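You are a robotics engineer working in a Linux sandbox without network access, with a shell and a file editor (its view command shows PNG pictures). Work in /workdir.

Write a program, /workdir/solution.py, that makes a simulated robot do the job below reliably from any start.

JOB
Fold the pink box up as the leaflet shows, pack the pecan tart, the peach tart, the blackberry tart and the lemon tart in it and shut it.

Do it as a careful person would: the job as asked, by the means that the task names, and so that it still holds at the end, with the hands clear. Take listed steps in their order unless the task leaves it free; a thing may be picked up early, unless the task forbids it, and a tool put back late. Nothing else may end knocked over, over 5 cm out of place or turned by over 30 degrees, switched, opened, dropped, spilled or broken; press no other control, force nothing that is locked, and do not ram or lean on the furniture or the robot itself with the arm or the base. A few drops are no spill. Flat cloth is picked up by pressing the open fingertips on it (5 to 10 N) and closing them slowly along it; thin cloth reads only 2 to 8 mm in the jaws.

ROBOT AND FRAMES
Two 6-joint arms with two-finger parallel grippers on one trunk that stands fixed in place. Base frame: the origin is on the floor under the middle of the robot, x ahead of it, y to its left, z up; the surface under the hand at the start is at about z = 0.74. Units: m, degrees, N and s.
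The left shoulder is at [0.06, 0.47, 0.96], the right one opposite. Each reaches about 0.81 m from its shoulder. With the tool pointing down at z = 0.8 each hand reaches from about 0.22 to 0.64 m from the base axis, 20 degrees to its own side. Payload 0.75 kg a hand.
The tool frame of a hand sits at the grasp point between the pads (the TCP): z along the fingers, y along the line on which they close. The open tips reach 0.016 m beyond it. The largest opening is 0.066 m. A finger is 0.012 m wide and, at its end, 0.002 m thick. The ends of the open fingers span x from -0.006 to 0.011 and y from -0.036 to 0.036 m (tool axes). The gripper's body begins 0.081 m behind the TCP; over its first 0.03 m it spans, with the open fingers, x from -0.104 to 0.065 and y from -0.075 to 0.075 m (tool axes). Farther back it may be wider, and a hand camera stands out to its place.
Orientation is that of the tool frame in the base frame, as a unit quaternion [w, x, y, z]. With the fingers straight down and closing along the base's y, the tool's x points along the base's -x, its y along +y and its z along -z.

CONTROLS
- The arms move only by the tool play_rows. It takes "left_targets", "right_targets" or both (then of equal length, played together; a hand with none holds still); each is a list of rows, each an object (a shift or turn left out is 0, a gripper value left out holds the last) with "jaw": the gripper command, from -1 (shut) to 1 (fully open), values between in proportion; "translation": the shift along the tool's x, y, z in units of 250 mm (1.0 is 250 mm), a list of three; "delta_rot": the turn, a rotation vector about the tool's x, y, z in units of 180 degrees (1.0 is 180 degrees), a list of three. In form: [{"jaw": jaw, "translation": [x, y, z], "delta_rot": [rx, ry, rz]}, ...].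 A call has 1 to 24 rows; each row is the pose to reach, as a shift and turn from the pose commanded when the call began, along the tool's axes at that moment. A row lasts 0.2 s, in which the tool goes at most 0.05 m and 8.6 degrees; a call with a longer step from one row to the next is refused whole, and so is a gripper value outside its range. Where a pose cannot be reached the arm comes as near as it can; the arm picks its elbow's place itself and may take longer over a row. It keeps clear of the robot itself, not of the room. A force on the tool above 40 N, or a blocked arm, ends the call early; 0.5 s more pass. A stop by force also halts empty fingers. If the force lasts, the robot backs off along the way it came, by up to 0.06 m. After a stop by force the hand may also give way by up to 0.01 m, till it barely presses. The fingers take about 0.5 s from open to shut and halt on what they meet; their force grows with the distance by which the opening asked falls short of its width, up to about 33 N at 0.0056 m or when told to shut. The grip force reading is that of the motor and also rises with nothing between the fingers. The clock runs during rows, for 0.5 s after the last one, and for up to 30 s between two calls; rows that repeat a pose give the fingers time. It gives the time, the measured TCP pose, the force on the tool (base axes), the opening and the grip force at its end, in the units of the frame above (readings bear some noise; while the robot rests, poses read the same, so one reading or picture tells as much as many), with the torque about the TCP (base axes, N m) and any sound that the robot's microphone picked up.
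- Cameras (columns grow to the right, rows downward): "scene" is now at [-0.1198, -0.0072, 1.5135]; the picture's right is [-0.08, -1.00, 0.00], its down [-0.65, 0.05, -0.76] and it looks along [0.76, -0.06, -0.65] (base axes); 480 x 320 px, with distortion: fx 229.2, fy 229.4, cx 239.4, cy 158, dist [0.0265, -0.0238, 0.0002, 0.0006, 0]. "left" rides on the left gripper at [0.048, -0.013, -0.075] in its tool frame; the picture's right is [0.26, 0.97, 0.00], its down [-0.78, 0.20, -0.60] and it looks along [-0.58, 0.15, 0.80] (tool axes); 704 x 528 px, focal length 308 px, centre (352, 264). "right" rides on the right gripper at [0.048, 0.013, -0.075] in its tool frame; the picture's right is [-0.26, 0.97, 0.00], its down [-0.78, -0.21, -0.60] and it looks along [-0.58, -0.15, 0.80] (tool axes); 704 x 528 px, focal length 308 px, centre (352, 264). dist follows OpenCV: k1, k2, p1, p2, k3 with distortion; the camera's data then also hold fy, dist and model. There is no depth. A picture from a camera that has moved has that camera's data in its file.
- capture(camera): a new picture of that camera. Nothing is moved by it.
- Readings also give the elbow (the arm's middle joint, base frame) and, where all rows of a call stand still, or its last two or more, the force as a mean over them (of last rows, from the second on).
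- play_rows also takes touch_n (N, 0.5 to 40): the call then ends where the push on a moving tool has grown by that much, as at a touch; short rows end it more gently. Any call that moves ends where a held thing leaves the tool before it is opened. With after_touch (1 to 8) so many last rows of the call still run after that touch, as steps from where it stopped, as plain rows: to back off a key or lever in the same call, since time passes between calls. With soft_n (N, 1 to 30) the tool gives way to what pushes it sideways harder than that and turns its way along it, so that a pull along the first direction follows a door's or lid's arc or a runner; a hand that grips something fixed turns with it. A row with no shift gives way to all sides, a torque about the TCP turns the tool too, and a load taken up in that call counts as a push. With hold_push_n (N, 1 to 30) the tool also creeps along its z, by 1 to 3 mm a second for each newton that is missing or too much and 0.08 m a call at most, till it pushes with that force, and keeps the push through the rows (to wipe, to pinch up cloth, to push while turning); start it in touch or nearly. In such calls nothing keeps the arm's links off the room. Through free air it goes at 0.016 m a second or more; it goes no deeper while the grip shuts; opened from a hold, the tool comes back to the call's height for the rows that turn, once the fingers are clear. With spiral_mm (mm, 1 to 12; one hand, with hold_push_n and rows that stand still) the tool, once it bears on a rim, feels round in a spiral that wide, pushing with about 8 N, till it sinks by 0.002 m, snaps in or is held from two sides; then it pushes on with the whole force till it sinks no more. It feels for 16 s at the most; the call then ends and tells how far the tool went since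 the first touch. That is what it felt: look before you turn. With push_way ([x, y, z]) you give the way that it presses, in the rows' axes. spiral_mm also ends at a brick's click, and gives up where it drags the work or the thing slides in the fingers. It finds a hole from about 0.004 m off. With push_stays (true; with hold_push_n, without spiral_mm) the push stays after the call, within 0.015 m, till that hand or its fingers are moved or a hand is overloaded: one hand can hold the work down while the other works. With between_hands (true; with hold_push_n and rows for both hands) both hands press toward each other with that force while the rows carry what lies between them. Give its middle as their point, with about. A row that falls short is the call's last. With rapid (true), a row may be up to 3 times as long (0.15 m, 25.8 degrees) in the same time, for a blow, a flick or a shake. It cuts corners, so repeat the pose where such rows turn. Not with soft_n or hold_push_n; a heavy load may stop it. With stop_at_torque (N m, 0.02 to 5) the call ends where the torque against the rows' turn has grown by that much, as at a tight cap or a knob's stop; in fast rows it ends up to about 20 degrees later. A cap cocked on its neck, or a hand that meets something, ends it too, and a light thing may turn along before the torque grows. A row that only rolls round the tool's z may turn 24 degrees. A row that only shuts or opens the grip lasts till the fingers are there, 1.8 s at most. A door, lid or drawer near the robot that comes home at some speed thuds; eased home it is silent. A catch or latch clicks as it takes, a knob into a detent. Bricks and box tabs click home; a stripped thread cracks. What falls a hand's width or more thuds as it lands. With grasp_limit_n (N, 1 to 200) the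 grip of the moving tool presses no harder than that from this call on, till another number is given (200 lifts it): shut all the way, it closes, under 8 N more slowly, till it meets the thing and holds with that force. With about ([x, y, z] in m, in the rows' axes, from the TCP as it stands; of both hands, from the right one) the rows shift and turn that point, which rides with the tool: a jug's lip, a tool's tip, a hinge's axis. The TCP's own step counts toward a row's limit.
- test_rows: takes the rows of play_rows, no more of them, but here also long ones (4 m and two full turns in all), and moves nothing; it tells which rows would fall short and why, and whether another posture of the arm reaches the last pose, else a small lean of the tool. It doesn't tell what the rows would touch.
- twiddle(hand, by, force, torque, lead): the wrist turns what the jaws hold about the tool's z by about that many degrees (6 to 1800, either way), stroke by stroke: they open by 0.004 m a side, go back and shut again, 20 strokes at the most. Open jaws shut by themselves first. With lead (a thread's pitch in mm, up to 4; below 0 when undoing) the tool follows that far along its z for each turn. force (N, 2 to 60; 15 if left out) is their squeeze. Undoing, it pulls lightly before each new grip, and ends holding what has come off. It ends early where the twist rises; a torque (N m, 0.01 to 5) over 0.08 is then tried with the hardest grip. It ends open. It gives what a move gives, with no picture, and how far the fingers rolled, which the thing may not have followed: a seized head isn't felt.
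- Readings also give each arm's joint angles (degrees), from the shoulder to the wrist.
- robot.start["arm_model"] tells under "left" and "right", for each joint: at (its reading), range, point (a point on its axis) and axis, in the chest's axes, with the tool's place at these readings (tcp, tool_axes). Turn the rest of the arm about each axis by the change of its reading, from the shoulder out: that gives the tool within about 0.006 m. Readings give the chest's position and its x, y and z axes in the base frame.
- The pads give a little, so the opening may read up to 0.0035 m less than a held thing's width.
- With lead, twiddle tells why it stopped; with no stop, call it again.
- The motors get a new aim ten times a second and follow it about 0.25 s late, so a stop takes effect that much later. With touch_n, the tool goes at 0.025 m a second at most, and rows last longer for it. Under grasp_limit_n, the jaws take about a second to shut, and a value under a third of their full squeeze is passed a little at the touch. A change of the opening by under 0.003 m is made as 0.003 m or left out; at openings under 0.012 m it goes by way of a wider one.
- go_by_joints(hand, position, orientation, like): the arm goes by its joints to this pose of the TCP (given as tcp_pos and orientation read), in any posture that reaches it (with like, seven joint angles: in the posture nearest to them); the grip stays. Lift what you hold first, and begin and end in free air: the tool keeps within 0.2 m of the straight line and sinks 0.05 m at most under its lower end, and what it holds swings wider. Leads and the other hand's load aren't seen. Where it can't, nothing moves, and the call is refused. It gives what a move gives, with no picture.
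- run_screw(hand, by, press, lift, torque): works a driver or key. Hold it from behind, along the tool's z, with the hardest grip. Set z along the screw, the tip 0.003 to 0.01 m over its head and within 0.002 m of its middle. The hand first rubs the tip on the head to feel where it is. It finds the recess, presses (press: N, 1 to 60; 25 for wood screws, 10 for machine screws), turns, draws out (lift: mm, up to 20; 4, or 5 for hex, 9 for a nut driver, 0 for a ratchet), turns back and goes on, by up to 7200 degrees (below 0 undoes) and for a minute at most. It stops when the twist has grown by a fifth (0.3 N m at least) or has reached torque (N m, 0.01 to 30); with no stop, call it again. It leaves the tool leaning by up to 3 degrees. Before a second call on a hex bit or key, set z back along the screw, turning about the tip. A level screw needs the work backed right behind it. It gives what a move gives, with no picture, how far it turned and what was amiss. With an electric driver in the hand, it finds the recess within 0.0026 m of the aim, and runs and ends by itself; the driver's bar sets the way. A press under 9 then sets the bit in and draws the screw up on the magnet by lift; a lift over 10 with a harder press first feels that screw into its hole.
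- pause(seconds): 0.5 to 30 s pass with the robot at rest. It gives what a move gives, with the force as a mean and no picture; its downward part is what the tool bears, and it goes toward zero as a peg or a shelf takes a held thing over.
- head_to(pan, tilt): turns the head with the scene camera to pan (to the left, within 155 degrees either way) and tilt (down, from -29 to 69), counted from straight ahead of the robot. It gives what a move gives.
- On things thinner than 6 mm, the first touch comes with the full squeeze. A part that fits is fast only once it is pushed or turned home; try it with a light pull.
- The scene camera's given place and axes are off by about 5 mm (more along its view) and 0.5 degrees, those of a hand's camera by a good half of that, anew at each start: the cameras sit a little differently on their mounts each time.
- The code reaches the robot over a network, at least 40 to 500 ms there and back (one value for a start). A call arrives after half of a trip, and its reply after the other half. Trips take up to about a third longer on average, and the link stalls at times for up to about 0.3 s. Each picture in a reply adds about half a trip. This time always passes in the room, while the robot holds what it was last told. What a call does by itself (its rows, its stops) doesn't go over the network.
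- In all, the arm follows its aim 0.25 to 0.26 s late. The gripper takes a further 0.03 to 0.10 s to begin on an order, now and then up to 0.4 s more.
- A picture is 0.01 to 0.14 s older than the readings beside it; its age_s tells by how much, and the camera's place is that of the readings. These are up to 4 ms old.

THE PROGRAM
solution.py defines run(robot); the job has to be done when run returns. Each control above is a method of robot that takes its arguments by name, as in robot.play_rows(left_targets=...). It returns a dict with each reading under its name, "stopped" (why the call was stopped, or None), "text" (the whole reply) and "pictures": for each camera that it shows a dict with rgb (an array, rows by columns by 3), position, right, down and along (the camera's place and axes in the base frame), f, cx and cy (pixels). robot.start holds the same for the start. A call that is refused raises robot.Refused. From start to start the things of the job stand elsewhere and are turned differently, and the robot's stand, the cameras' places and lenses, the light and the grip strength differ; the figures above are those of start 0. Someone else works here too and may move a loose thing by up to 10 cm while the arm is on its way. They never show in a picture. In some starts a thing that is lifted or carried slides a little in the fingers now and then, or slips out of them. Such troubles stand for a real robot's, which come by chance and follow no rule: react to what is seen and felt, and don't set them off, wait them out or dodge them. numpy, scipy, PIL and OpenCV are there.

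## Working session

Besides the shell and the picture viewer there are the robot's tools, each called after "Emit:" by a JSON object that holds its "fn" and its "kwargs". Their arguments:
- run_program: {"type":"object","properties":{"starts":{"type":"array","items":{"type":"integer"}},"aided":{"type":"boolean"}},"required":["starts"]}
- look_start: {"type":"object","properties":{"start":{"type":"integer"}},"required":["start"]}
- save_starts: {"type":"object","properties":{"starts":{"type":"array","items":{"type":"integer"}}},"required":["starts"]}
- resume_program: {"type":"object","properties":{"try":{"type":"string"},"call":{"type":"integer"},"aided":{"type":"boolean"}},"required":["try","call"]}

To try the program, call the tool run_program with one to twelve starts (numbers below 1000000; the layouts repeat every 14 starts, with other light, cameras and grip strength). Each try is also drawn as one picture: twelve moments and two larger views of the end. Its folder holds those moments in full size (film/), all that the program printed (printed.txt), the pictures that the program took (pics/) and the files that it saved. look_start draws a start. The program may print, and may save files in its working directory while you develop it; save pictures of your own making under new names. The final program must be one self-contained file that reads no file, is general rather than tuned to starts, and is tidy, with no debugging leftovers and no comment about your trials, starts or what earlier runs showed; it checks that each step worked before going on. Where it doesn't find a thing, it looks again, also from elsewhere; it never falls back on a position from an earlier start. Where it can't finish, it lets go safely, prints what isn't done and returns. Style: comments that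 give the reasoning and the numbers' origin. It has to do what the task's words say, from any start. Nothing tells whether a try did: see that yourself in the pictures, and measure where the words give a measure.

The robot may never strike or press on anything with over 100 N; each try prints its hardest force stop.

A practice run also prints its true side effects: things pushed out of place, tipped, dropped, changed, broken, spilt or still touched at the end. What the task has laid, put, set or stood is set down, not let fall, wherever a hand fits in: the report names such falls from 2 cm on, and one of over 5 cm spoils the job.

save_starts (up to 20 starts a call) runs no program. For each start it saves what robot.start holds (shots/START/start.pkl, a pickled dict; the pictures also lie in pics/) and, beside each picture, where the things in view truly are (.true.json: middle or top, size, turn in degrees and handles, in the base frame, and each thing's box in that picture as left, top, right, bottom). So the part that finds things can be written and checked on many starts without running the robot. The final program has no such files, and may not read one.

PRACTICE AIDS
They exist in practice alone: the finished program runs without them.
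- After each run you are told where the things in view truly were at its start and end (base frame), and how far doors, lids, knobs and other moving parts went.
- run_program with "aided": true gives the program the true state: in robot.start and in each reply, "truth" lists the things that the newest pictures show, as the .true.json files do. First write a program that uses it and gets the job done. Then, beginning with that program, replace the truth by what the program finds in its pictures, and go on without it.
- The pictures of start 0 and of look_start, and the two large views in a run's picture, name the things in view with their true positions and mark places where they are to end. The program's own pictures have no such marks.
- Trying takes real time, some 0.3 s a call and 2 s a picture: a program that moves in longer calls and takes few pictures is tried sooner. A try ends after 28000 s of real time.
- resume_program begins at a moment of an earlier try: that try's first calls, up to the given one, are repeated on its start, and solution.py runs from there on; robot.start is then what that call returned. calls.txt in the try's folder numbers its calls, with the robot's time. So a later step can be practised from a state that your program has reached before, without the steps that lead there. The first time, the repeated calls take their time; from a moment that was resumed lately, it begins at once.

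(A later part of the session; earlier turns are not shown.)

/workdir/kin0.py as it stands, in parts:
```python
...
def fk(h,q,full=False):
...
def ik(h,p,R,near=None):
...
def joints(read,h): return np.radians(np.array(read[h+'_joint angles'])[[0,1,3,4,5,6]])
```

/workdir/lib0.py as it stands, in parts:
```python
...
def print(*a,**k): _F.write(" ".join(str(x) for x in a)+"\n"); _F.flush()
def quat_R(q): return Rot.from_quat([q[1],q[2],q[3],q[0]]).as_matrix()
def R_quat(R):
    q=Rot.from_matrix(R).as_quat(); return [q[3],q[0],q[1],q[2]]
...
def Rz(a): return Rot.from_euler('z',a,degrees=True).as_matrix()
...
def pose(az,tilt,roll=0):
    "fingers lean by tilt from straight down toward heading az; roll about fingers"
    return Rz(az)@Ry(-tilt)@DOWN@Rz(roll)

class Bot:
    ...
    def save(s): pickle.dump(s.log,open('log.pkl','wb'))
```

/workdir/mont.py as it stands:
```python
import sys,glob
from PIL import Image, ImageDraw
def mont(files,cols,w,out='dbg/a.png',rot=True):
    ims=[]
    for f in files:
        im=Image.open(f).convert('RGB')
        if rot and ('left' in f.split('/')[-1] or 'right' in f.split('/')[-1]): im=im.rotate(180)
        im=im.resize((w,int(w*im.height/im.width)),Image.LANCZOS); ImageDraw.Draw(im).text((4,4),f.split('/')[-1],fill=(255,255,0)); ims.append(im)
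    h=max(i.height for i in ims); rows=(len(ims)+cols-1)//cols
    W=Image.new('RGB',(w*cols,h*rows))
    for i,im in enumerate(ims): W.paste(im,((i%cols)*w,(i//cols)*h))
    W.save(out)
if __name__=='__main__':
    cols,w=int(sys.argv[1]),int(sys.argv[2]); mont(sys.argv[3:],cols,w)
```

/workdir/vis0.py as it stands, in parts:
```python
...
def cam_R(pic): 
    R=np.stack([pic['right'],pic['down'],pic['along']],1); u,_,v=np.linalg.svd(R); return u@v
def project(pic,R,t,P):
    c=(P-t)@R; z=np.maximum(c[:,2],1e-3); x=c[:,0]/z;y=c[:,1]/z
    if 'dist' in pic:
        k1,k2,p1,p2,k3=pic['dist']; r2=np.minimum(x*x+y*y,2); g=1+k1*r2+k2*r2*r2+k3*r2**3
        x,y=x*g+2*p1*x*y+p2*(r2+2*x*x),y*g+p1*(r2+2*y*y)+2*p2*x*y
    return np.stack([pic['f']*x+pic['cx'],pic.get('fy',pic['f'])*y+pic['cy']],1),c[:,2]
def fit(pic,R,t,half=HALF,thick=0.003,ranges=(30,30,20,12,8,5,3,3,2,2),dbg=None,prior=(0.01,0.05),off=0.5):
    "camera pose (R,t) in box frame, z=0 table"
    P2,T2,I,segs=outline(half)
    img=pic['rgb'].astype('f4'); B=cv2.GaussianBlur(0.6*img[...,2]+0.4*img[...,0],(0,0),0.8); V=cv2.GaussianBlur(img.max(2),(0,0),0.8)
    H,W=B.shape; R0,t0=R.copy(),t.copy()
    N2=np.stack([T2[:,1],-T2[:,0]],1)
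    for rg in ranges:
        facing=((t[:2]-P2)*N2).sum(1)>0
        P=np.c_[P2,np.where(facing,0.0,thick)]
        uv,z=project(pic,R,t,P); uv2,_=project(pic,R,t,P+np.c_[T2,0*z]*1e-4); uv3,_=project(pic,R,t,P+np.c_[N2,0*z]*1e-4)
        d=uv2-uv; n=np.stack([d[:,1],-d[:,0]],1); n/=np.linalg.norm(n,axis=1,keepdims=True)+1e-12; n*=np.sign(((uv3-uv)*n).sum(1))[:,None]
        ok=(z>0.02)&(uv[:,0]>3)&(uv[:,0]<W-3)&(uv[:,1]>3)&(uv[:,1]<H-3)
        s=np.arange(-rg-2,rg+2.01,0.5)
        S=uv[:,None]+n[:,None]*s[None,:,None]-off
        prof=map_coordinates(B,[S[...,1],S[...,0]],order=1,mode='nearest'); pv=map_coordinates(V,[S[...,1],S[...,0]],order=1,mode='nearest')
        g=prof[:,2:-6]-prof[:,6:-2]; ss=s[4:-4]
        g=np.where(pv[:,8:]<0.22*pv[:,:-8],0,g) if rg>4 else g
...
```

View /workdir/dbg/a.png

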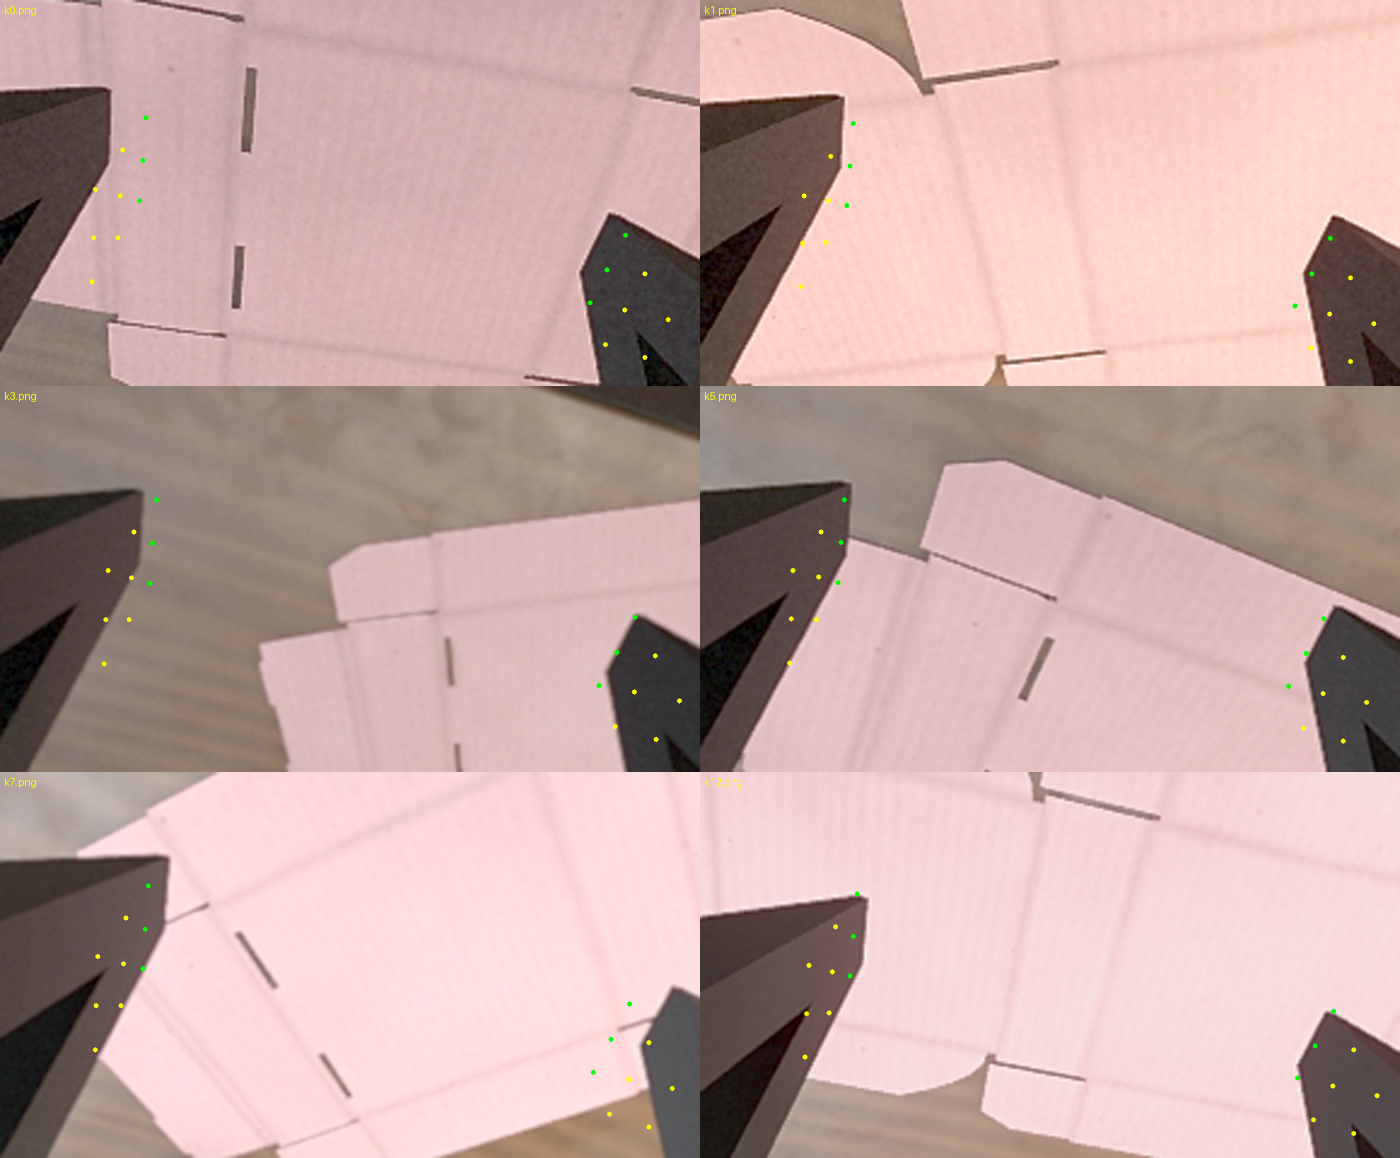

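```bash
cd /workdir
python3 - <<'EOF'
s=open('/workdir/vis0.py').read()
s=s.replace("np.where(facing,0.0,thick)","np.full(len(P2),thick)")
open('/workdir/vis0.py','w').write(s)
EOF
cat > dev1.py <<'EOF'
D=np.radians([0.0,0.85,0.3,0.3,0.35,0.3]); BIAS0=np.radians([0,-1.0,-0.45,0,0,0])
QLO=np.radians([-175,-104,2,-175,-105,-175]); QHI=np.radians([175,70,178,175,126,175])
def rv(R): return Rot.from_matrix(R).as_rotvec()
def rm(v): return Rot.from_rotvec(v).as_matrix()
def V(*a): return np.array(a,float)
def frame(z,y):
    z=V(*z); z/=np.linalg.norm(z); y=V(*y); y=y-z*(y@z); y/=np.linalg.norm(y); return np.stack([np.cross(y,z),y,z],1)
class Arm:
    def __init__(s,h):
        s.h=h; s.bias=BIAS0.copy(); s.sg=np.zeros(6); s.dp=np.zeros(3); s.dR=np.eye(3); s.jaw=1.; s.side=0
    def off(s,side=None,jaw=None):
        side=s.side if side is None else side; jaw=s.jaw if jaw is None else jaw
        return V(0.003,side*(jaw+1)/2*0.033,0.016)
class Dev:
    """poses are (tip position, R) in the box frame (z=0 table)"""
    def __init__(s,robot):
        s.r=robot; s.last=robot.start; s.A={h:Arm(h) for h in('left','right')}; s.truth={}; s.upd(robot.start); s.log=[]; s.n=0
        s.setbox()
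    def upd(s,r):
        for t in r.get('truth') or []: s.truth[t['name']]=t
    def setbox(s):
        b=s.truth['pink box']; s.bp=V(b['centre'][0],b['centre'][1],0.74); s.bR=Rz(b['yaw'])
    def angles(s,r=None):
        T=(r or s.last).get('truth') or []
        o=' '.join('%s=%.0f'%(''.join(w[0] for w in t['name'].split()[2:]).upper(),t['now']) for t in T if 'now' in t and abs(t['now'])>0.6)
        for t in T:
            if t['name']=='pink box': o+=' box%s y%.0f t%s'%(t['centre'],t['yaw'],t['tilt'])
        return o
    def qm(s,h): return ik(h,V(*s.last[h+'_tcp_pos']),quat_R(s.last[h+'_orientation']),joints(s.last,h))
    def to_read(s,h,p,R,jaw=None):
        a=s.A[h]; Rw=s.bR@R; return s.bp+s.bR@p-Rw@a.off(jaw=jaw)-a.dp, a.dR.T@Rw
    def from_read(s,h,p,R):
        a=s.A[h]; Rw=a.dR@R; return s.bR.T@(p+a.dp+Rw@a.off()-s.bp), s.bR.T@Rw
    def at(s,h): return s.from_read(h,V(*s.last[h+'_tcp_pos']),quat_R(s.last[h+'_orientation']))
    def des(s,h): return s.from_read(h,*fk(h,s.A[h].qd))
    def jump(s,h,p,R,like=None):
        a=s.A[h]; pr,Rr=s.to_read(h,V(*p),R); q=ik(h,pr,Rr,like); assert q is not None,'reach'
        q0=joints(s.last,h); a.sg=np.sign(q-q0); a.qd=q; a.cmd=fk(h,q+a.bias+D*a.sg)
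        l=np.degrees(q); s.last=s.r.go_by_joints(hand=h,position=list(a.cmd[0]),orientation=R_quat(a.cmd[1]),like=[l[0],l[1],0,*l[2:]]); s.rep('jump',[h])
    def dense(s,h,wps,step,rstep):
        a=s.A[h]; p0,R0=s.des(h); j0=a.jaw; out=[]
        for w in wps:
            p=V(*w[0]); R=w[1] if len(w)>1 and w[1] is not None else R0; j=w[2] if len(w)>2 else j0
            v=rv(R0.T@R); n=int(max(np.linalg.norm(p-p0)/step,np.degrees(np.linalg.norm(v))/rstep,abs(j-j0)/0.5)-1e-6)+1
            out+=[(p0+(p-p0)*k/n,R0@rm(v*k/n),j0+(j-j0)*k/n) for k in range(1,n+1)]; p0,R0,j0=p,R,j
        return out
    def cmds(s,h,P):
        a=s.A[h]; C=[]
        for p,R,j in P:
            q=ik(h,*s.to_read(h,p,R,j),a.qd); assert q is not None,('reach',h,p)
            assert (q>QLO).all() and (q<QHI).all(),('limit',h,np.degrees(q))
            a.sg=np.clip(a.sg+(q-a.qd)/np.radians(0.1),-1,1); a.qd=q; a.jaw=j
            C.append((*fk(h,q+a.bias+D*a.sg),j))
        return C
    def play(s,C,**kw):
        n=max(len(c) for c in C.values())
        for i in range(0,n,24):
            arg={}
            for h,c in C.items():
                a=s.A[h]; pc,Rc=a.cmd; c=(c+[c[-1]]*n)[:n][i:i+24]
                arg[h+'_targets']=[{'translation':list(Rc.T@(p-pc)/0.25),'delta_rot':list(rv(Rc.T@R)/np.pi),'jaw':float(j)} for p,R,j in c]; a.cmd=c[-1][:2]
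            s.last=s.r.play_rows(**arg,**kw); s.upd(s.last)
            ex=[l for l in s.last['text'].split('\n') if not l.startswith(('left','right','time','chest','head'))]
            if ex or s.last['stopped']: print('   TEXT',ex,s.last['stopped'])
    def rep(s,tag,hs):
        for h in hs:
            p,R=s.at(h); d,Rd=s.des(h)
            print('%-6s'%tag,h[0].upper(),'want',np.round(d*1000).astype(int),'err',np.round((p-d)*1000,1),'r%.1f'%np.degrees(np.linalg.norm(rv(R@Rd.T))),'F',s.last[h+'_ft_force'],'w%.1f'%(s.last[h+'_width']*1000),s.angles())
    def move(s,h,*wps,step=0.025,rstep=6,tag='',**kw):
        s.play({h:s.cmds(h,s.dense(h,wps,step,rstep))},**kw); s.rep(tag,[h])
    def both(s,W,step=0.025,rstep=6,tag='',**kw):
        s.play({h:s.cmds(h,s.dense(h,w,step,rstep)) for h,w in W.items()},**kw); s.rep(tag,list(W))
    def settle(s,h,n=2):
        a=s.A[h]
        for k in range(n):
            e=a.qd-s.qm(h)
            if np.linalg.norm(s.at(h)[0]-s.des(h)[0])<0.001: break
            big=abs(e)>np.radians(0.12); a.sg=np.where(big,np.sign(e),a.sg); a.bias=a.bias+e*big*0.8
            s.play({h:[(*fk(h,a.qd+a.bias+D*a.sg),a.jaw)]*2})
        s.rep('settle',[h])
    def snap(s,c,tag=''):
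        r=s.r.capture(camera=c); s.upd(r); s.n+=1; print('snap',s.n,c,tag,s.angles(r))
        s.log.append(dict(cam=c,pic=r['pictures'][c],truth=r.get('truth'),read={k:v for k,v in s.last.items() if k not in('pictures','text','truth')}))
        Image.fromarray(r['pictures'][c]['rgb']).save('s%02d_%s_%s.png'%(s.n,tag,c)); return r['pictures'][c]
    def calib(s,h):
        pic=s.snap(h,'calib'); s.setbox(); a=s.A[h]
        R0=s.bR.T@cam_R(pic); t0=s.bR.T@(pic['position']-s.bp); R,t,inf=fit(pic,R0,t0)
        tcp=s.bR.T@(V(*s.last[h+'_tcp_pos'])-s.bp); d=R@R0.T
        old=a.dp; a.dp=s.bR@(t+d@(tcp-t0)-tcp); a.dR=s.bR@d@s.bR.T
        print('calib',h,inf['n'],np.round(a.dp*1000,1),np.round(np.degrees(rv(a.dR)),1))
    def touch(s,h,zmin=-0.012,f=5.):
        p,R=s.des(h)
        while p[2]>zmin:
            p=p-[0,0,0.002]; s.play({h:s.cmds(h,[(p,R,s.A[h].jaw)])})
            if s.last[h+'_ft_force'][2]>f: break
        s.rep('touch',[h]); return s.at(h)[0][2]
def arc(side_sign,r,deg,y,hx=0.0765):
    a=np.radians(deg); return V(side_sign*(hx+r*np.cos(a)),y,0.0015+r*np.sin(a))
EOF
cat > mk.sh <<'EOF'
cat lib0.py kin0.py vis0.py dev1.py $1 > solution.py
EOF
cat > e1.py <<'EOF'
def run(robot):
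    d=Dev(robot); robot.head_to(pan=5,tilt=50)
    RL=frame([0.5,-0.3,-0.8],[1,0,0]); RH=pose(50,30)
    d.A['left'].side=-1
    d.jump('left',[-0.14,0.05,0.09],RL); d.calib('left')
    d.jump('right',[0.02,-0.06,0.08],RH); d.calib('right')
    d.move('right',([0.02,-0.04,0.015],RH,-1)); d.settle('right'); z=d.touch('right')
    d.move('right',([0.02,-0.04,z-0.006],))
    d.move('left',([-0.14,0.05,0.012],RL)); d.settle('left'); d.calib('left'); z=d.touch('left')
    d.snap('left','down')
    for x in(-0.134,-0.128,-0.124,-0.120):
        d.move('left',([x,0.05,z],),step=0.003)
    d.snap('left','in')
    for a in(5,10,20,40,60,80,90):
        d.move('left',(arc(-1,0.044,a-4,0.05),),step=0.004); d.snap('left','a%d'%a)
    d.move('left',([-0.14,0.05,0.05],)); d.snap('left','rel'); robot.pause(seconds=5); d.snap('left','rel2'); d.snap('scene')
EOF
sh mk.sh e1.py
```

```text
(no output)
```

Emit:
{"fn": "run_program", "kwargs": {"starts": [0], "aided": true}}

```text
start 0: the program ran to its end; ended at 47 s after 49 calls; force stops 0; side effects: tart box is still touched; picture: runs/006_start0/film.png
truly, at the start (base frame, m): pink box middle [0.462, 0.066, 0.741], turned 5.0 degrees; pecan tart middle [0.445, -0.363, 0.755], turned 66.0 degrees; pink box inside top [0.462, 0.067, 0.743], turned 5.0 degrees; peach tart middle [0.479, -0.288, 0.755], turned 103.0 degrees; blackberry tart middle [0.363, -0.326, 0.755], turned 140.0 degrees; lemon tart middle [0.397, -0.251, 0.755], turned 177.0 degrees; pink box left side middle [0.361, 0.057, 0.741], turned to -0.0 degrees (shut 90.0, open 0.0); pink box left front ear middle [0.37, -0.05, 0.741], turned to -0.0 degrees (shut 90.0, open 0.0); pink box front wall middle [0.472, -0.041, 0.741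], turned to -0.0 degrees (shut 90.0, open 0.0); pink box left back ear middle [0.352, 0.163, 0.741], turned to 0.0 degrees (shut 90.0, open 0.0); pink box wall top middle [0.474, -0.07, 0.741], turned to -0.0 degrees (shut 90.0, open 0.0); pink box inner wall middle [0.477, -0.098, 0.741], turned to 0.0 degrees (shut 90.0, open 0.0); small baking sheet middle [0.421, -0.307, 0.744], turned 66.0 degrees; pink box back wall middle [0.453, 0.173, 0.741], turned to -0.0 degrees (shut 90.0, open 0.0); pink box right side middle [0.564, 0.075, 0.741], turned to -0.0 degrees (shut 90.0, open 0.0); pink box right front ear middle [0.573, -0.033, 0.741], turned to -0.0 degrees (shut 90.0, open 0.0)
truly, at the end (base frame, m): pink box middle [0.465, 0.069, 0.741], turned 5.0 degrees; pecan tart middle [0.445, -0.363, 0.755], turned 66.0 degrees; pink box inside top [0.465, 0.07, 0.743], turned 5.0 degrees; peach tart middle [0.479, -0.288, 0.755], turned 103.0 degrees; blackberry tart middle [0.363, -0.326, 0.755], turned 140.0 degrees; lemon tart middle [0.397, -0.251, 0.755], turned 177.0 degrees; pink box front wall middle [0.475, -0.038, 0.741], turned to 0.0 degrees (shut 90.0, open 0.0); pink box wall top middle [0.477, -0.067, 0.742], turned to -0.0 degrees (shut 90.0, open 0.0); pink box right side middle [0.567, 0.078, 0.741], turned to 0.0 degrees (shut 90.0, open 0.0); pink box left back ear middle [0.354, 0.166, 0.742], turned to 0.0 degrees (shut 90.0, open 0.0); pink box left side middle [0.363, 0.06, 0.742], turned to 0.1 degrees (shut 90.0, open 0.0); pink box right front ear middle [0.576, -0.029, 0.741], turned to 0.0 degrees (shut 90.0, open 0.0); pink box inner wall middle [0.48, -0.095, 0.742], turned to -0.0 degrees (shut 90.0, open 0.0); pink box left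 front ear middle [0.373, -0.047, 0.742], turned to 0.0 degrees (shut 90.0, open 0.0); pink box back wall middle [0.456, 0.176, 0.741], turned to 0.0 degrees (shut 90.0, open 0.0); pink box right back ear middle [0.557, 0.184, 0.741], turned to 0.0 degrees (shut 90.0, open 0.0)
truly, parts that move: pink box left side turns from 90 (shut) to 0 (open) degrees: -0 at the start, -0 to 0.1 on the way, 0.1 at the end; pink box left front ear turns from 90 (shut) to 0 (open) degrees: -0 at the start, -0 to -0 on the way, 0 at the end; pink box front wall turns from 90 (shut) to 0 (open) degrees: -0 at the start, -0 to -0 on the way, 0 at the end; pink box left back ear turns from 90 (shut) to 0 (open) degrees: 0 at the start, 0 to 0 on the way, 0 at the end; pink box wall top turns from 90 (shut) to 0 (open) degrees: -0 at the start, -0 to -0 on the way, -0 at the end; pink box inner wall turns from 90 (shut) to 0 (open) degrees: 0 at the start, 0 to 0 on the way, -0 at the end; pink box back wall turns from 90 (shut) to 0 (open) degrees: -0 at the start, -0 to -0 on the way, 0 at the end; pink box right side turns from 90 (shut) to 0 (open) degrees: -0 at the start, -0 to -0 on the way, 0 at the end
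```

```bash
cd /workdir && R=$(ls -d runs/* | tail -1); cat $R/log.txt; python3 mont.py 4 440 $R/s*.png
```

```text
jump   L want [-140   50   90] err [ 1.7 -1.1  2.9] r0.4 F [3.2, -7.4, -3.0] w66.0  box[0.462, 0.066, 0.741] y5 t0
snap 1 left calib  box[0.462, 0.066, 0.741] y5 t0
calib left 270 [ 0.  -5.4  4.1] [-1.   0.3  0.1]
jump   R want [ 20 -60  80] err [-4.2  0.8 -4.9] r0.7 F [-7.9, -8.2, 1.6] w66.0  box[0.462, 0.066, 0.741] y5 t0
snap 2 right calib  box[0.462, 0.066, 0.741] y5 t0
calib right 217 [-0.9  3.  -1.4] [-1.4 -0.9  3.2]
       R want [ 20 -40  15] err [-0.3 -3.8 -3.2] r0.7 F [-6.8, -7.6, 3.0] w0.0  box[0.462, 0.066, 0.741] y5 t0
settle R want [ 20 -40  15] err [2.4 0.6 0.9] r0.6 F [6.5, 8.7, -4.8] w0.0  box[0.462, 0.066, 0.741] y5 t0
touch  R want [ 20 -40   1] err [2.7 1.9 5.7] r0.8 F [-6.6, -8.2, 6.8] w0.0  box[0.463, 0.067, 0.741] y5 t0
       R want [ 20 -40   1] err [2.9 2.  6. ] r0.8 F [-7.2, -7.8, 6.9] w0.0  box[0.463, 0.067, 0.741] y5 t0
       L want [-140   50   12] err [-1.3  0.6 -1.1] r0.5 F [0.3, 0.6, 2.6] w66.0  box[0.464, 0.067, 0.741] y5 t0
settle L want [-140   50   12] err [ 1.5 -2.6  3.4] r0.6 F [2.6, -5.6, -5.8] w66.0  box[0.464, 0.067, 0.741] y5 t0
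snap 3 left calib  box[0.464, 0.067, 0.741] y5 t0
calib left 251 [-0.5 -6.1  3.7] [-0.9  0.7 -0.2]
touch  L want [-143   49    4] err [-0.9 -0.4  1.9] r0.5 F [-6.3, 8.0, 10.9] w65.6  box[0.464, 0.068, 0.741] y5 t0
snap 4 left down  box[0.464, 0.068, 0.741] y5 t0
       L want [-134   50    6] err [-1.4 -1.1  1.1] r0.3 F [-2.2, 3.5, 1.2] w66.0  box[0.464, 0.068, 0.741] y5 t0
       L want [-128   50    6] err [-1.2 -1.5  0.6] r0.4 F [-3.5, 3.8, 2.8] w66.0  box[0.464, 0.068, 0.741] y5 t0
       L want [-124   50    6] err [-1.9 -1.1  1. ] r0.4 F [-4.1, 3.7, 3.3] w66.0  box[0.464, 0.068, 0.741] y5 t0
       L want [-120   50    6] err [-2.7 -1.9 -0. ] r0.5 F [-3.3, 3.5, 4.1] w66.0  box[0.464, 0.068, 0.741] y5 t0
snap 5 left in  box[0.464, 0.068, 0.741] y5 t0
       L want [-120   50    2] err [-1.9 -3.2  3.2] r0.7 F [-4.6, 5.5, 7.9] w66.0  box[0.465, 0.068, 0.741] y5 t0
snap 6 left a5  box[0.465, 0.068, 0.741] y5 t0
       L want [-120   50    6] err [-2.5 -2.6  0.5] r0.6 F [0.9, -0.4, -5.1] w66.0  box[0.465, 0.068, 0.741] y5 t0
snap 7 left a10  box[0.465, 0.068, 0.741] y5 t0
       L want [-119   50   14] err [ 0.  -5.1  4. ] r1.0 F [1.6, -3.7, -5.2] w66.0  box[0.465, 0.068, 0.741] y5 t0
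snap 8 left a20  box[0.465, 0.068, 0.741] y5 t0
       L want [-112   50   27] err [ 0.2 -1.6  2.7] r0.5 F [-0.4, -0.8, -4.9] w66.0  box[0.465, 0.068, 0.741] y5 t0
snap 9 left a40  box[0.465, 0.068, 0.741] y5 t0
       L want [-101   50   38] err [-0.6 -2.2  2.5] r0.4 F [0.2, -0.7, -3.9] w66.0  box[0.465, 0.068, 0.741] y5 t0
snap 10 left a60  box[0.465, 0.068, 0.741] y5 t0
       L want [-87  50  44] err [-0.8 -2.   2.9] r0.4 F [0.2, -0.8, -4.4] w66.0  box[0.465, 0.068, 0.741] y5 t0
snap 11 left a80  box[0.465, 0.068, 0.741] y5 t0
       L want [-80  50  45] err [-1.4 -1.8  0.3] r0.3 F [-3.4, 4.3, 1.9] w66.0  box[0.465, 0.068, 0.741] y5 t0
snap 12 left a90  box[0.465, 0.068, 0.741] y5 t0
       L want [-140   50   50] err [ 1.4 -2.1  4.7] r0.7 F [2.7, -5.6, -3.8] w66.0  box[0.465, 0.069, 0.741] y5 t0
snap 13 left rel  box[0.465, 0.069, 0.741] y5 t0
snap 14 left rel2  box[0.465, 0.069, 0.741] y5 t0
snap 15 scene   box[0.465, 0.069, 0.741] y5 t0
```

```bash
cd /workdir && ls && ls runs/006_start0
```

```text
dbg
dev1.py
e1.py
geo.py
kin0.py
klib.py
lib0.py
mk.sh
mont.py
pics
r2.py
rect.py
runs
shots
solution.py
start0
t1.py
t2.py
t3.py
vis0.py
calls.txt
film
film.png
log.txt
pics
printed.txt
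s01_calib_left.png
s02_calib_right.png
s03_calib_left.png
s04_down_left.png
s05_in_left.png
s06_a5_left.png
s07_a10_left.png
s08_a20_left.png
s09_a40_left.png
s10_a60_left.png
s11_a80_left.png
s12_a90_left.png
s13_rel_left.png
s14_rel2_left.png
s15__scene.png
solution.py
```

View /workdir/dbg/a.png

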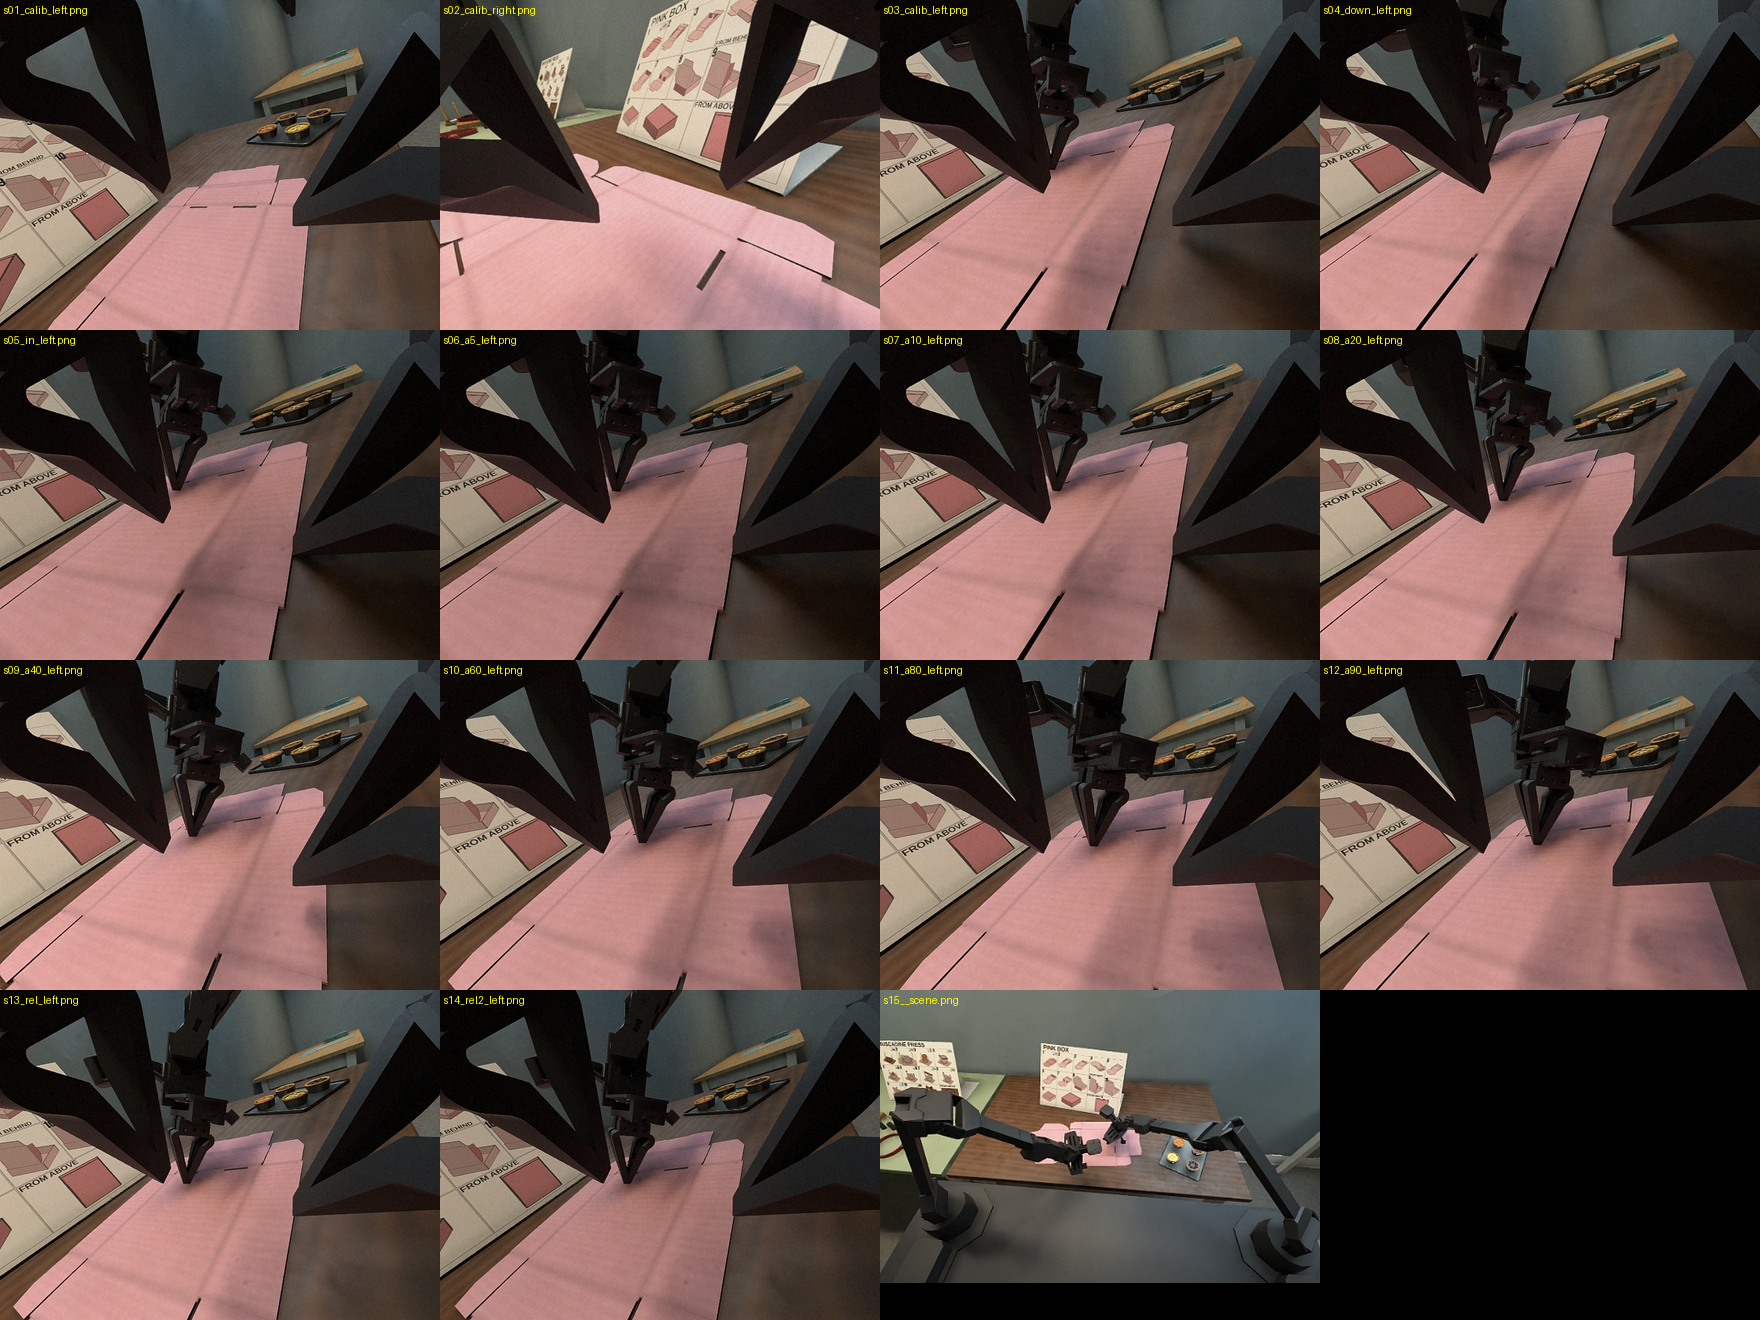

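```bash
cd /workdir && cat > t4.py <<'EOF'
from klib import *
from vis0 import *
from scipy.optimize import least_squares
PIX={-1:[(190,173.5),(249.2,170.2),(248.4,199.6),(198.3,289.5)],1:[(500,245.3),(452.2,219.1),(439.8,242.7),(448.5,289.5)]}
def corners(pic,h):
    V=cv2.GaussianBlur(pic['rgb'].astype('f4').max(2),(0,0),0.7); out={}
    for s,pts in PIX.items():
        pts=np.array(pts,float)
        if h=='right': pts[:,0]=704-pts[:,0]
        cen=pts.mean(0); S=[];N=[];I=[]
        for i in range(3):
            a,b=pts[i],pts[i+1]; l=np.linalg.norm(b-a); n=np.array([b[1]-a[1],a[0]-b[0]])/l; n*=np.sign(n@(a-cen))
            for t in np.linspace(0.12,0.88,20): S.append(a+(b-a)*t);N.append(n);I.append(i)
        S,N,I=map(np.array,(S,N,I)); g=np.mgrid[-30:31,-30:31].reshape(2,-1).T
        f=lambda P:map_coordinates(V,[P[...,1]-.5,P[...,0]-.5],order=1,mode='nearest')
        P=S[None]+g[:,None]; sc=np.minimum(np.log((f(P+2.5*N)+8)/(f(P-2.5*N)+8)),0.6).sum(1); S=S+g[sc.argmax()]
        ss=np.arange(-5,5.01,0.25); pr=f(S[:,None]+N[:,None]*ss[:,None]); gr=np.maximum(np.diff(pr,axis=1),0)**3; e=(gr*(ss[:-1]+.125)).sum(1)/gr.sum(1); E=S+N*e[:,None]
        ln=[cv2.fitLine(E[I==i].astype('f4'),cv2.DIST_WELSCH,0.5,0.01,0.01).ravel() for i in range(3)]
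        H=[np.cross([l[2],l[3],1],[l[2]+l[0]*50,l[3]+l[1]*50,1]) for l in ln]; c=[np.cross(H[i],H[i+1]) for i in range(2)]; c=[x[:2]/x[2] for x in c]
        out[s*(1 if h=='left' else -1)]=(c,ln,sc.max())
    return out
obs=[]
for i in range(14):
  d=pickle.load(open(f'shots/{i}/start.pkl','rb'))
  for h in('left','right'):
    pic=d['pictures'][h]; R=quat_R(d[h+'_orientation']); t=R.T@(pic['position']-d[h+'_tcp_pos']); C=R.T@cam_R(pic)
    o=corners(pic,h); uv=np.array([o[s][0][k] for s in(-1,1) for k in(0,1)]); obs.append((i,h,pic,t,C,uv,min(o[1][2],o[-1][2]),d[h+'_width']))
def model(x): return np.array([[x[0+k],s*x[2],x[3+k]] for s in(-1,1) for k in(0,1)])
def res(x,pr=True):
    r=[]
    for k,(i,h,pic,t,C,uv,sc,w) in enumerate(obs):
        e=x[5+6*k:11+6*k]; r+=list(((project(pic,Rot.from_rotvec(e[3:]).as_matrix()@C,t+e[:3],model(x))[0]-uv)/0.4).ravel())+list(e[:3]/0.003)+list(e[3:]/0.005)
    return np.array(r)
s=least_squares(res,np.r_[0.008,-0.002,0.033,0.016,0.016,np.zeros(6*len(obs))],loss='soft_l1',x_scale=0.001)
print(s.x[:5]*1000); r=res(s.x).reshape(-1,14)
for k,o in enumerate(obs): print(o[0],o[1],'f',o[2]['f'],'w',o[7],round(o[6]),np.round(o[3]*1000,1),np.round(s.x[5+6*k:8+6*k]*1000,1),round(abs(r[k,:8]).max()*0.4,1))
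EOF
python3 t4.py
```

```text
[12.0655  2.4509 30.7064  9.2618  9.3036]
0 left f 308.3 w 0.066 36 [ 48.1 -12.1 -74.9] [0.  4.6 0.3] 0.4
0 right f 308.3 w 0.066 36 [ 48.   11.8 -74.2] [ 0.1  0.8 -0.1] 0.4
1 left f 308.3 w 0.066 36 [ 48.5 -13.  -75. ] [-0.3  2.  -0.5] 0.2
1 right f 308.3 w 0.066 36 [ 47.8  13.7 -74.4] [ 3.2 -0.7  3.8] 0.3
2 left f 308.3 w 0.066 36 [ 47.7 -13.3 -74.9] [-1.   4.   1.8] 0.5
2 right f 308.3 w 0.066 36 [ 49.   13.5 -74. ] [-0.5 -2.5  2.2] 0.3
3 left f 308.3 w 0.0659 36 [ 47.3 -13.3 -75.2] [1.4 1.9 1.3] 0.3
3 right f 308.3 w 0.0659 36 [ 49.2  13.4 -73.8] [ 0.7  0.4 -0.6] 0.5
4 left f 308.3 w 0.0661 36 [ 47.8 -13.6 -74.8] [ 1.7  3.2 -2.5] 0.5
4 right f 308.3 w 0.0661 34 [ 48.8  13.9 -74.1] [-2.4 -0.6  2.6] 1.0
5 left f 308.3 w 0.0659 36 [ 47.6 -11.9 -75.1] [ 0.8  0.1 -0.9] 0.2
5 right f 308.3 w 0.0659 35 [ 48.7  11.3 -74.2] [-2.6 -1.2  0.2] 0.3
6 left f 308.3 w 0.0659 36 [ 48.8 -12.3 -75.1] [ 1.  -1.5 -3.2] 2.6
6 right f 308.3 w 0.0659 36 [ 47.5  12.1 -74.3] [ 1.8 -0.  -4.8] 0.4
7 left f 308.3 w 0.066 36 [ 47.5 -12.2 -74.9] [-2.2 -1.8  2.1] 0.8
7 right f 308.3 w 0.066 36 [ 49.2  12.  -74.1] [-2.3 -5.4 -0.2] 0.2
8 left f 308.3 w 0.0659 36 [ 48.3 -11.9 -75. ] [-0.4  3.6 -0.7] 0.2
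8 right f 308.3 w 0.0659 35 [ 47.6  11.6 -74. ] [ 1.1  3.5 -1. ] 0.7
9 left f 308.3 w 0.0661 36 [ 48.9 -13.3 -74.9] [0.1 0.2 4.1] 0.7
9 right f 308.3 w 0.0661 36 [ 47.3  13.3 -74.1] [ 1.2 -1.1 -5.5] 0.2
10 left f 308.3 w 0.066 36 [ 48.7 -12.8 -75.1] [-2.   1.1 -0.6] 0.5
10 right f 308.3 w 0.066 36 [ 47.2  13.  -74.4] [ 1.3  0.7 -1.4] 0.4
11 left f 308.3 w 0.0659 36 [ 47.8 -12.9 -74.8] [ 2.8 -1.1 -2.8] 0.3
11 right f 308.3 w 0.0659 36 [ 49.1  12.9 -74.2] [-4.  -0.7  0.5] 0.2
12 left f 308.3 w 0.0661 36 [ 48.3 -13.5 -75. ] [ 4.4  0.3 -3.8] 0.3
12 right f 308.3 w 0.0661 36 [ 47.8  13.9 -74.1] [-0.5 -4.1  2.9] 0.7
13 left f 308.3 w 0.0659 36 [ 48.1 -13.5 -75.1] [-0.9  3.   0.7] 0.4
13 right f 308.3 w 0.0659 36 [ 48.8  13.7 -74. ] [-2.7 -2.8  5.7] 0.7
```

```bash
cd /workdir && python3 - <<'EOF'
s=open('t4.py').read()
s=s[s.index('PIX='):s.index('obs=[]')]
s+='''
TIPS=np.array([[x,s*0.033,0.0157] for s in(-1,1) for x in(0.0093,-0.001)])
from scipy.optimize import least_squares
def mount(d,h):
    pic=d['pictures'][h]; R=quat_R(d[h+'_orientation']); t=R.T@(pic['position']-d[h+'_tcp_pos']); C=R.T@cam_R(pic)
    o=corners(pic,h); uv=np.array([o[s][0][k] for s in(-1,1) for k in(0,1)])
    f=lambda e:np.r_[((project(pic,Rot.from_rotvec(e[3:]).as_matrix()@C,t+e[:3],TIPS)[0]-uv)/0.4).ravel(),e[:3]/0.003,e[3:]/0.005]
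    e=least_squares(f,np.zeros(6),loss='soft_l1',x_scale=0.001).x
    return Rot.from_rotvec(e[3:]).as_matrix()@C,t+e[:3]
'''
open('vis0.py','a').write(s)
s=open('dev1.py').read()
s=s.replace("V(0.003,side","V(0.004,side")
s=s.replace("        s.setbox()\n","        s.setbox(); s.mount={h:mount(pickle.load(open('/workdir/shots/0/start.pkl','rb')) if robot.start['time']>0 else robot.start,h) for h in s.A}\n",1)
s=s.replace("""        tcp=s.bR.T@(V(*s.last[h+'_tcp_pos'])-s.bp); d=R@R0.T
        old=a.dp; a.dp=s.bR@(t+d@(tcp-t0)-tcp); a.dR=s.bR@d@s.bR.T
""","""        C,c=s.mount[h]; Rt=s.bR@R@C.T; a.dp=s.bp+s.bR@t-Rt@c-V(*s.last[h+'_tcp_pos']); a.dR=Rt@quat_R(s.last[h+'_orientation']).T
""")
open('dev1.py','w').write(s)
EOF
cat > e1.py <<'EOF'
def run(robot):
    d=Dev(robot); robot.head_to(pan=5,tilt=50)
    RL=frame([0.5,-0.3,-0.8],[1,0,0]); RH=pose(50,30)
    d.A['left'].side=-1
    d.jump('left',[-0.14,0.05,0.09],RL); d.calib('left')
    d.jump('right',[0.02,-0.06,0.08],RH); d.calib('right')
    d.move('right',([0.02,-0.04,0.015],RH,-1)); z=d.touch('right')
    d.move('right',([0.02,-0.04,z-0.010],))
    d.move('left',([-0.137,0.05,0.012],RL)); d.calib('left'); z=d.touch('left')
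    for x in(-0.128,-0.124,-0.120,-0.116):
        d.move('left',([x,0.05,z-0.001],),step=0.003)
    d.snap('left','in')
    for a in(5,10,20,40,60,80,90):
        d.move('left',(arc(-1,0.040,a,0.05),),step=0.004); d.snap('left','a%d'%a)
    d.move('left',([-0.14,0.05,0.05],)); d.snap('left','rel'); robot.pause(seconds=5); d.snap('left','rel2')
EOF
sh mk.sh e1.py
```

```text
(no output)
```

Emit:
{"fn": "run_program", "kwargs": {"starts": [0], "aided": true}}

```text
start 0: the program ran to its end; ended at 42 s after 42 calls; force stops 0; side effects: tart box is still touched; picture: runs/007_start0/film.png
truly, at the start (base frame, m): pink box middle [0.462, 0.066, 0.741], turned 5.0 degrees; pecan tart middle [0.445, -0.363, 0.755], turned 66.0 degrees; pink box inside top [0.462, 0.067, 0.743], turned 5.0 degrees; peach tart middle [0.479, -0.288, 0.755], turned 103.0 degrees; blackberry tart middle [0.363, -0.326, 0.755], turned 140.0 degrees; lemon tart middle [0.397, -0.251, 0.755], turned 177.0 degrees; pink box left side middle [0.361, 0.057, 0.741], turned to -0.0 degrees (shut 90.0, open 0.0); pink box left front ear middle [0.37, -0.05, 0.741], turned to -0.0 degrees (shut 90.0, open 0.0); pink box front wall middle [0.472, -0.041, 0.741], turned to -0.0 degrees (shut 90.0, open 0.0); pink box left back ear middle [0.352, 0.163, 0.741], turned to 0.0 degrees (shut 90.0, open 0.0); pink box wall top middle [0.474, -0.07, 0.741], turned to -0.0 degrees (shut 90.0, open 0.0); pink box inner wall middle [0.477, -0.098, 0.741], turned to 0.0 degrees (shut 90.0, open 0.0); small baking sheet middle [0.421, -0.307, 0.744], turned 66.0 degrees; pink box back wall middle [0.453, 0.173, 0.741], turned to -0.0 degrees (shut 90.0, open 0.0); pink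 box right side middle [0.564, 0.075, 0.741], turned to -0.0 degrees (shut 90.0, open 0.0); pink box right front ear middle [0.573, -0.033, 0.741], turned to -0.0 degrees (shut 90.0, open 0.0)
truly, at the end (base frame, m): pink box middle [0.469, 0.071, 0.741], turned 4.0 degrees; pecan tart middle [0.445, -0.363, 0.755], turned 66.0 degrees; pink box inside top [0.469, 0.073, 0.743], turned 4.0 degrees; peach tart middle [0.479, -0.288, 0.755], turned 103.0 degrees; blackberry tart middle [0.363, -0.326, 0.755], turned 140.0 degrees; lemon tart middle [0.397, -0.251, 0.755], turned 177.0 degrees; pink box front wall middle [0.476, -0.036, 0.742], turned to 0.0 degrees (shut 90.0, open 0.0); pink box wall top middle [0.478, -0.065, 0.742], turned to -0.0 degrees (shut 90.0, open 0.0); pink box left back ear middle [0.36, 0.171, 0.742], turned to 0.1 degrees (shut 90.0, open 0.0); pink box left side middle [0.367, 0.064, 0.742], turned to 1.0 degrees (shut 90.0, open 0.0); pink box right side middle [0.571, 0.078, 0.742], turned to 0.0 degrees (shut 90.0, open 0.0); pink box right front ear middle [0.578, -0.029, 0.742], turned to 0.0 degrees (shut 90.0, open 0.0); pink box inner wall middle [0.48, -0.093, 0.742], turned to -0.0 degrees (shut 90.0, open 0.0); pink box left front ear middle [0.375, -0.043, 0.742], turned to 0.0 degrees (shut 90.0, open 0.0); pink box back wall middle [0.462, 0.178, 0.741], turned to 0.0 degrees (shut 90.0, open 0.0); pink box right back ear middle [0.563, 0.185, 0.742], turned to 0.0 degrees (shut 90.0, open 0.0)
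truly, parts that move: pink box left side turns from 90 (shut) to 0 (open) degrees: -0 at the start, -0 to 1 on the way, 1 at the end; pink box left front ear turns from 90 (shut) to 0 (open) degrees: -0 at the start, -0 to -0 on the way, 0 at the end; pink box front wall turns from 90 (shut) to 0 (open) degrees: -0 at the start, -0 to -0 on the way, 0 at the end; pink box left back ear turns from 90 (shut) to 0 (open) degrees: 0 at the start, 0 to 0.1 on the way, 0.1 at the end; pink box wall top turns from 90 (shut) to 0 (open) degrees: -0 at the start, -0 to -0 on the way, -0 at the end; pink box inner wall turns from 90 (shut) to 0 (open) degrees: 0 at the start, 0 to 0 on the way, -0 at the end; pink box back wall turns from 90 (shut) to 0 (open) degrees: -0 at the start, -0 to -0 on the way, 0 at the end; pink box right side turns from 90 (shut) to 0 (open) degrees: -0 at the start, -0 to -0 on the way, 0 at the end
```

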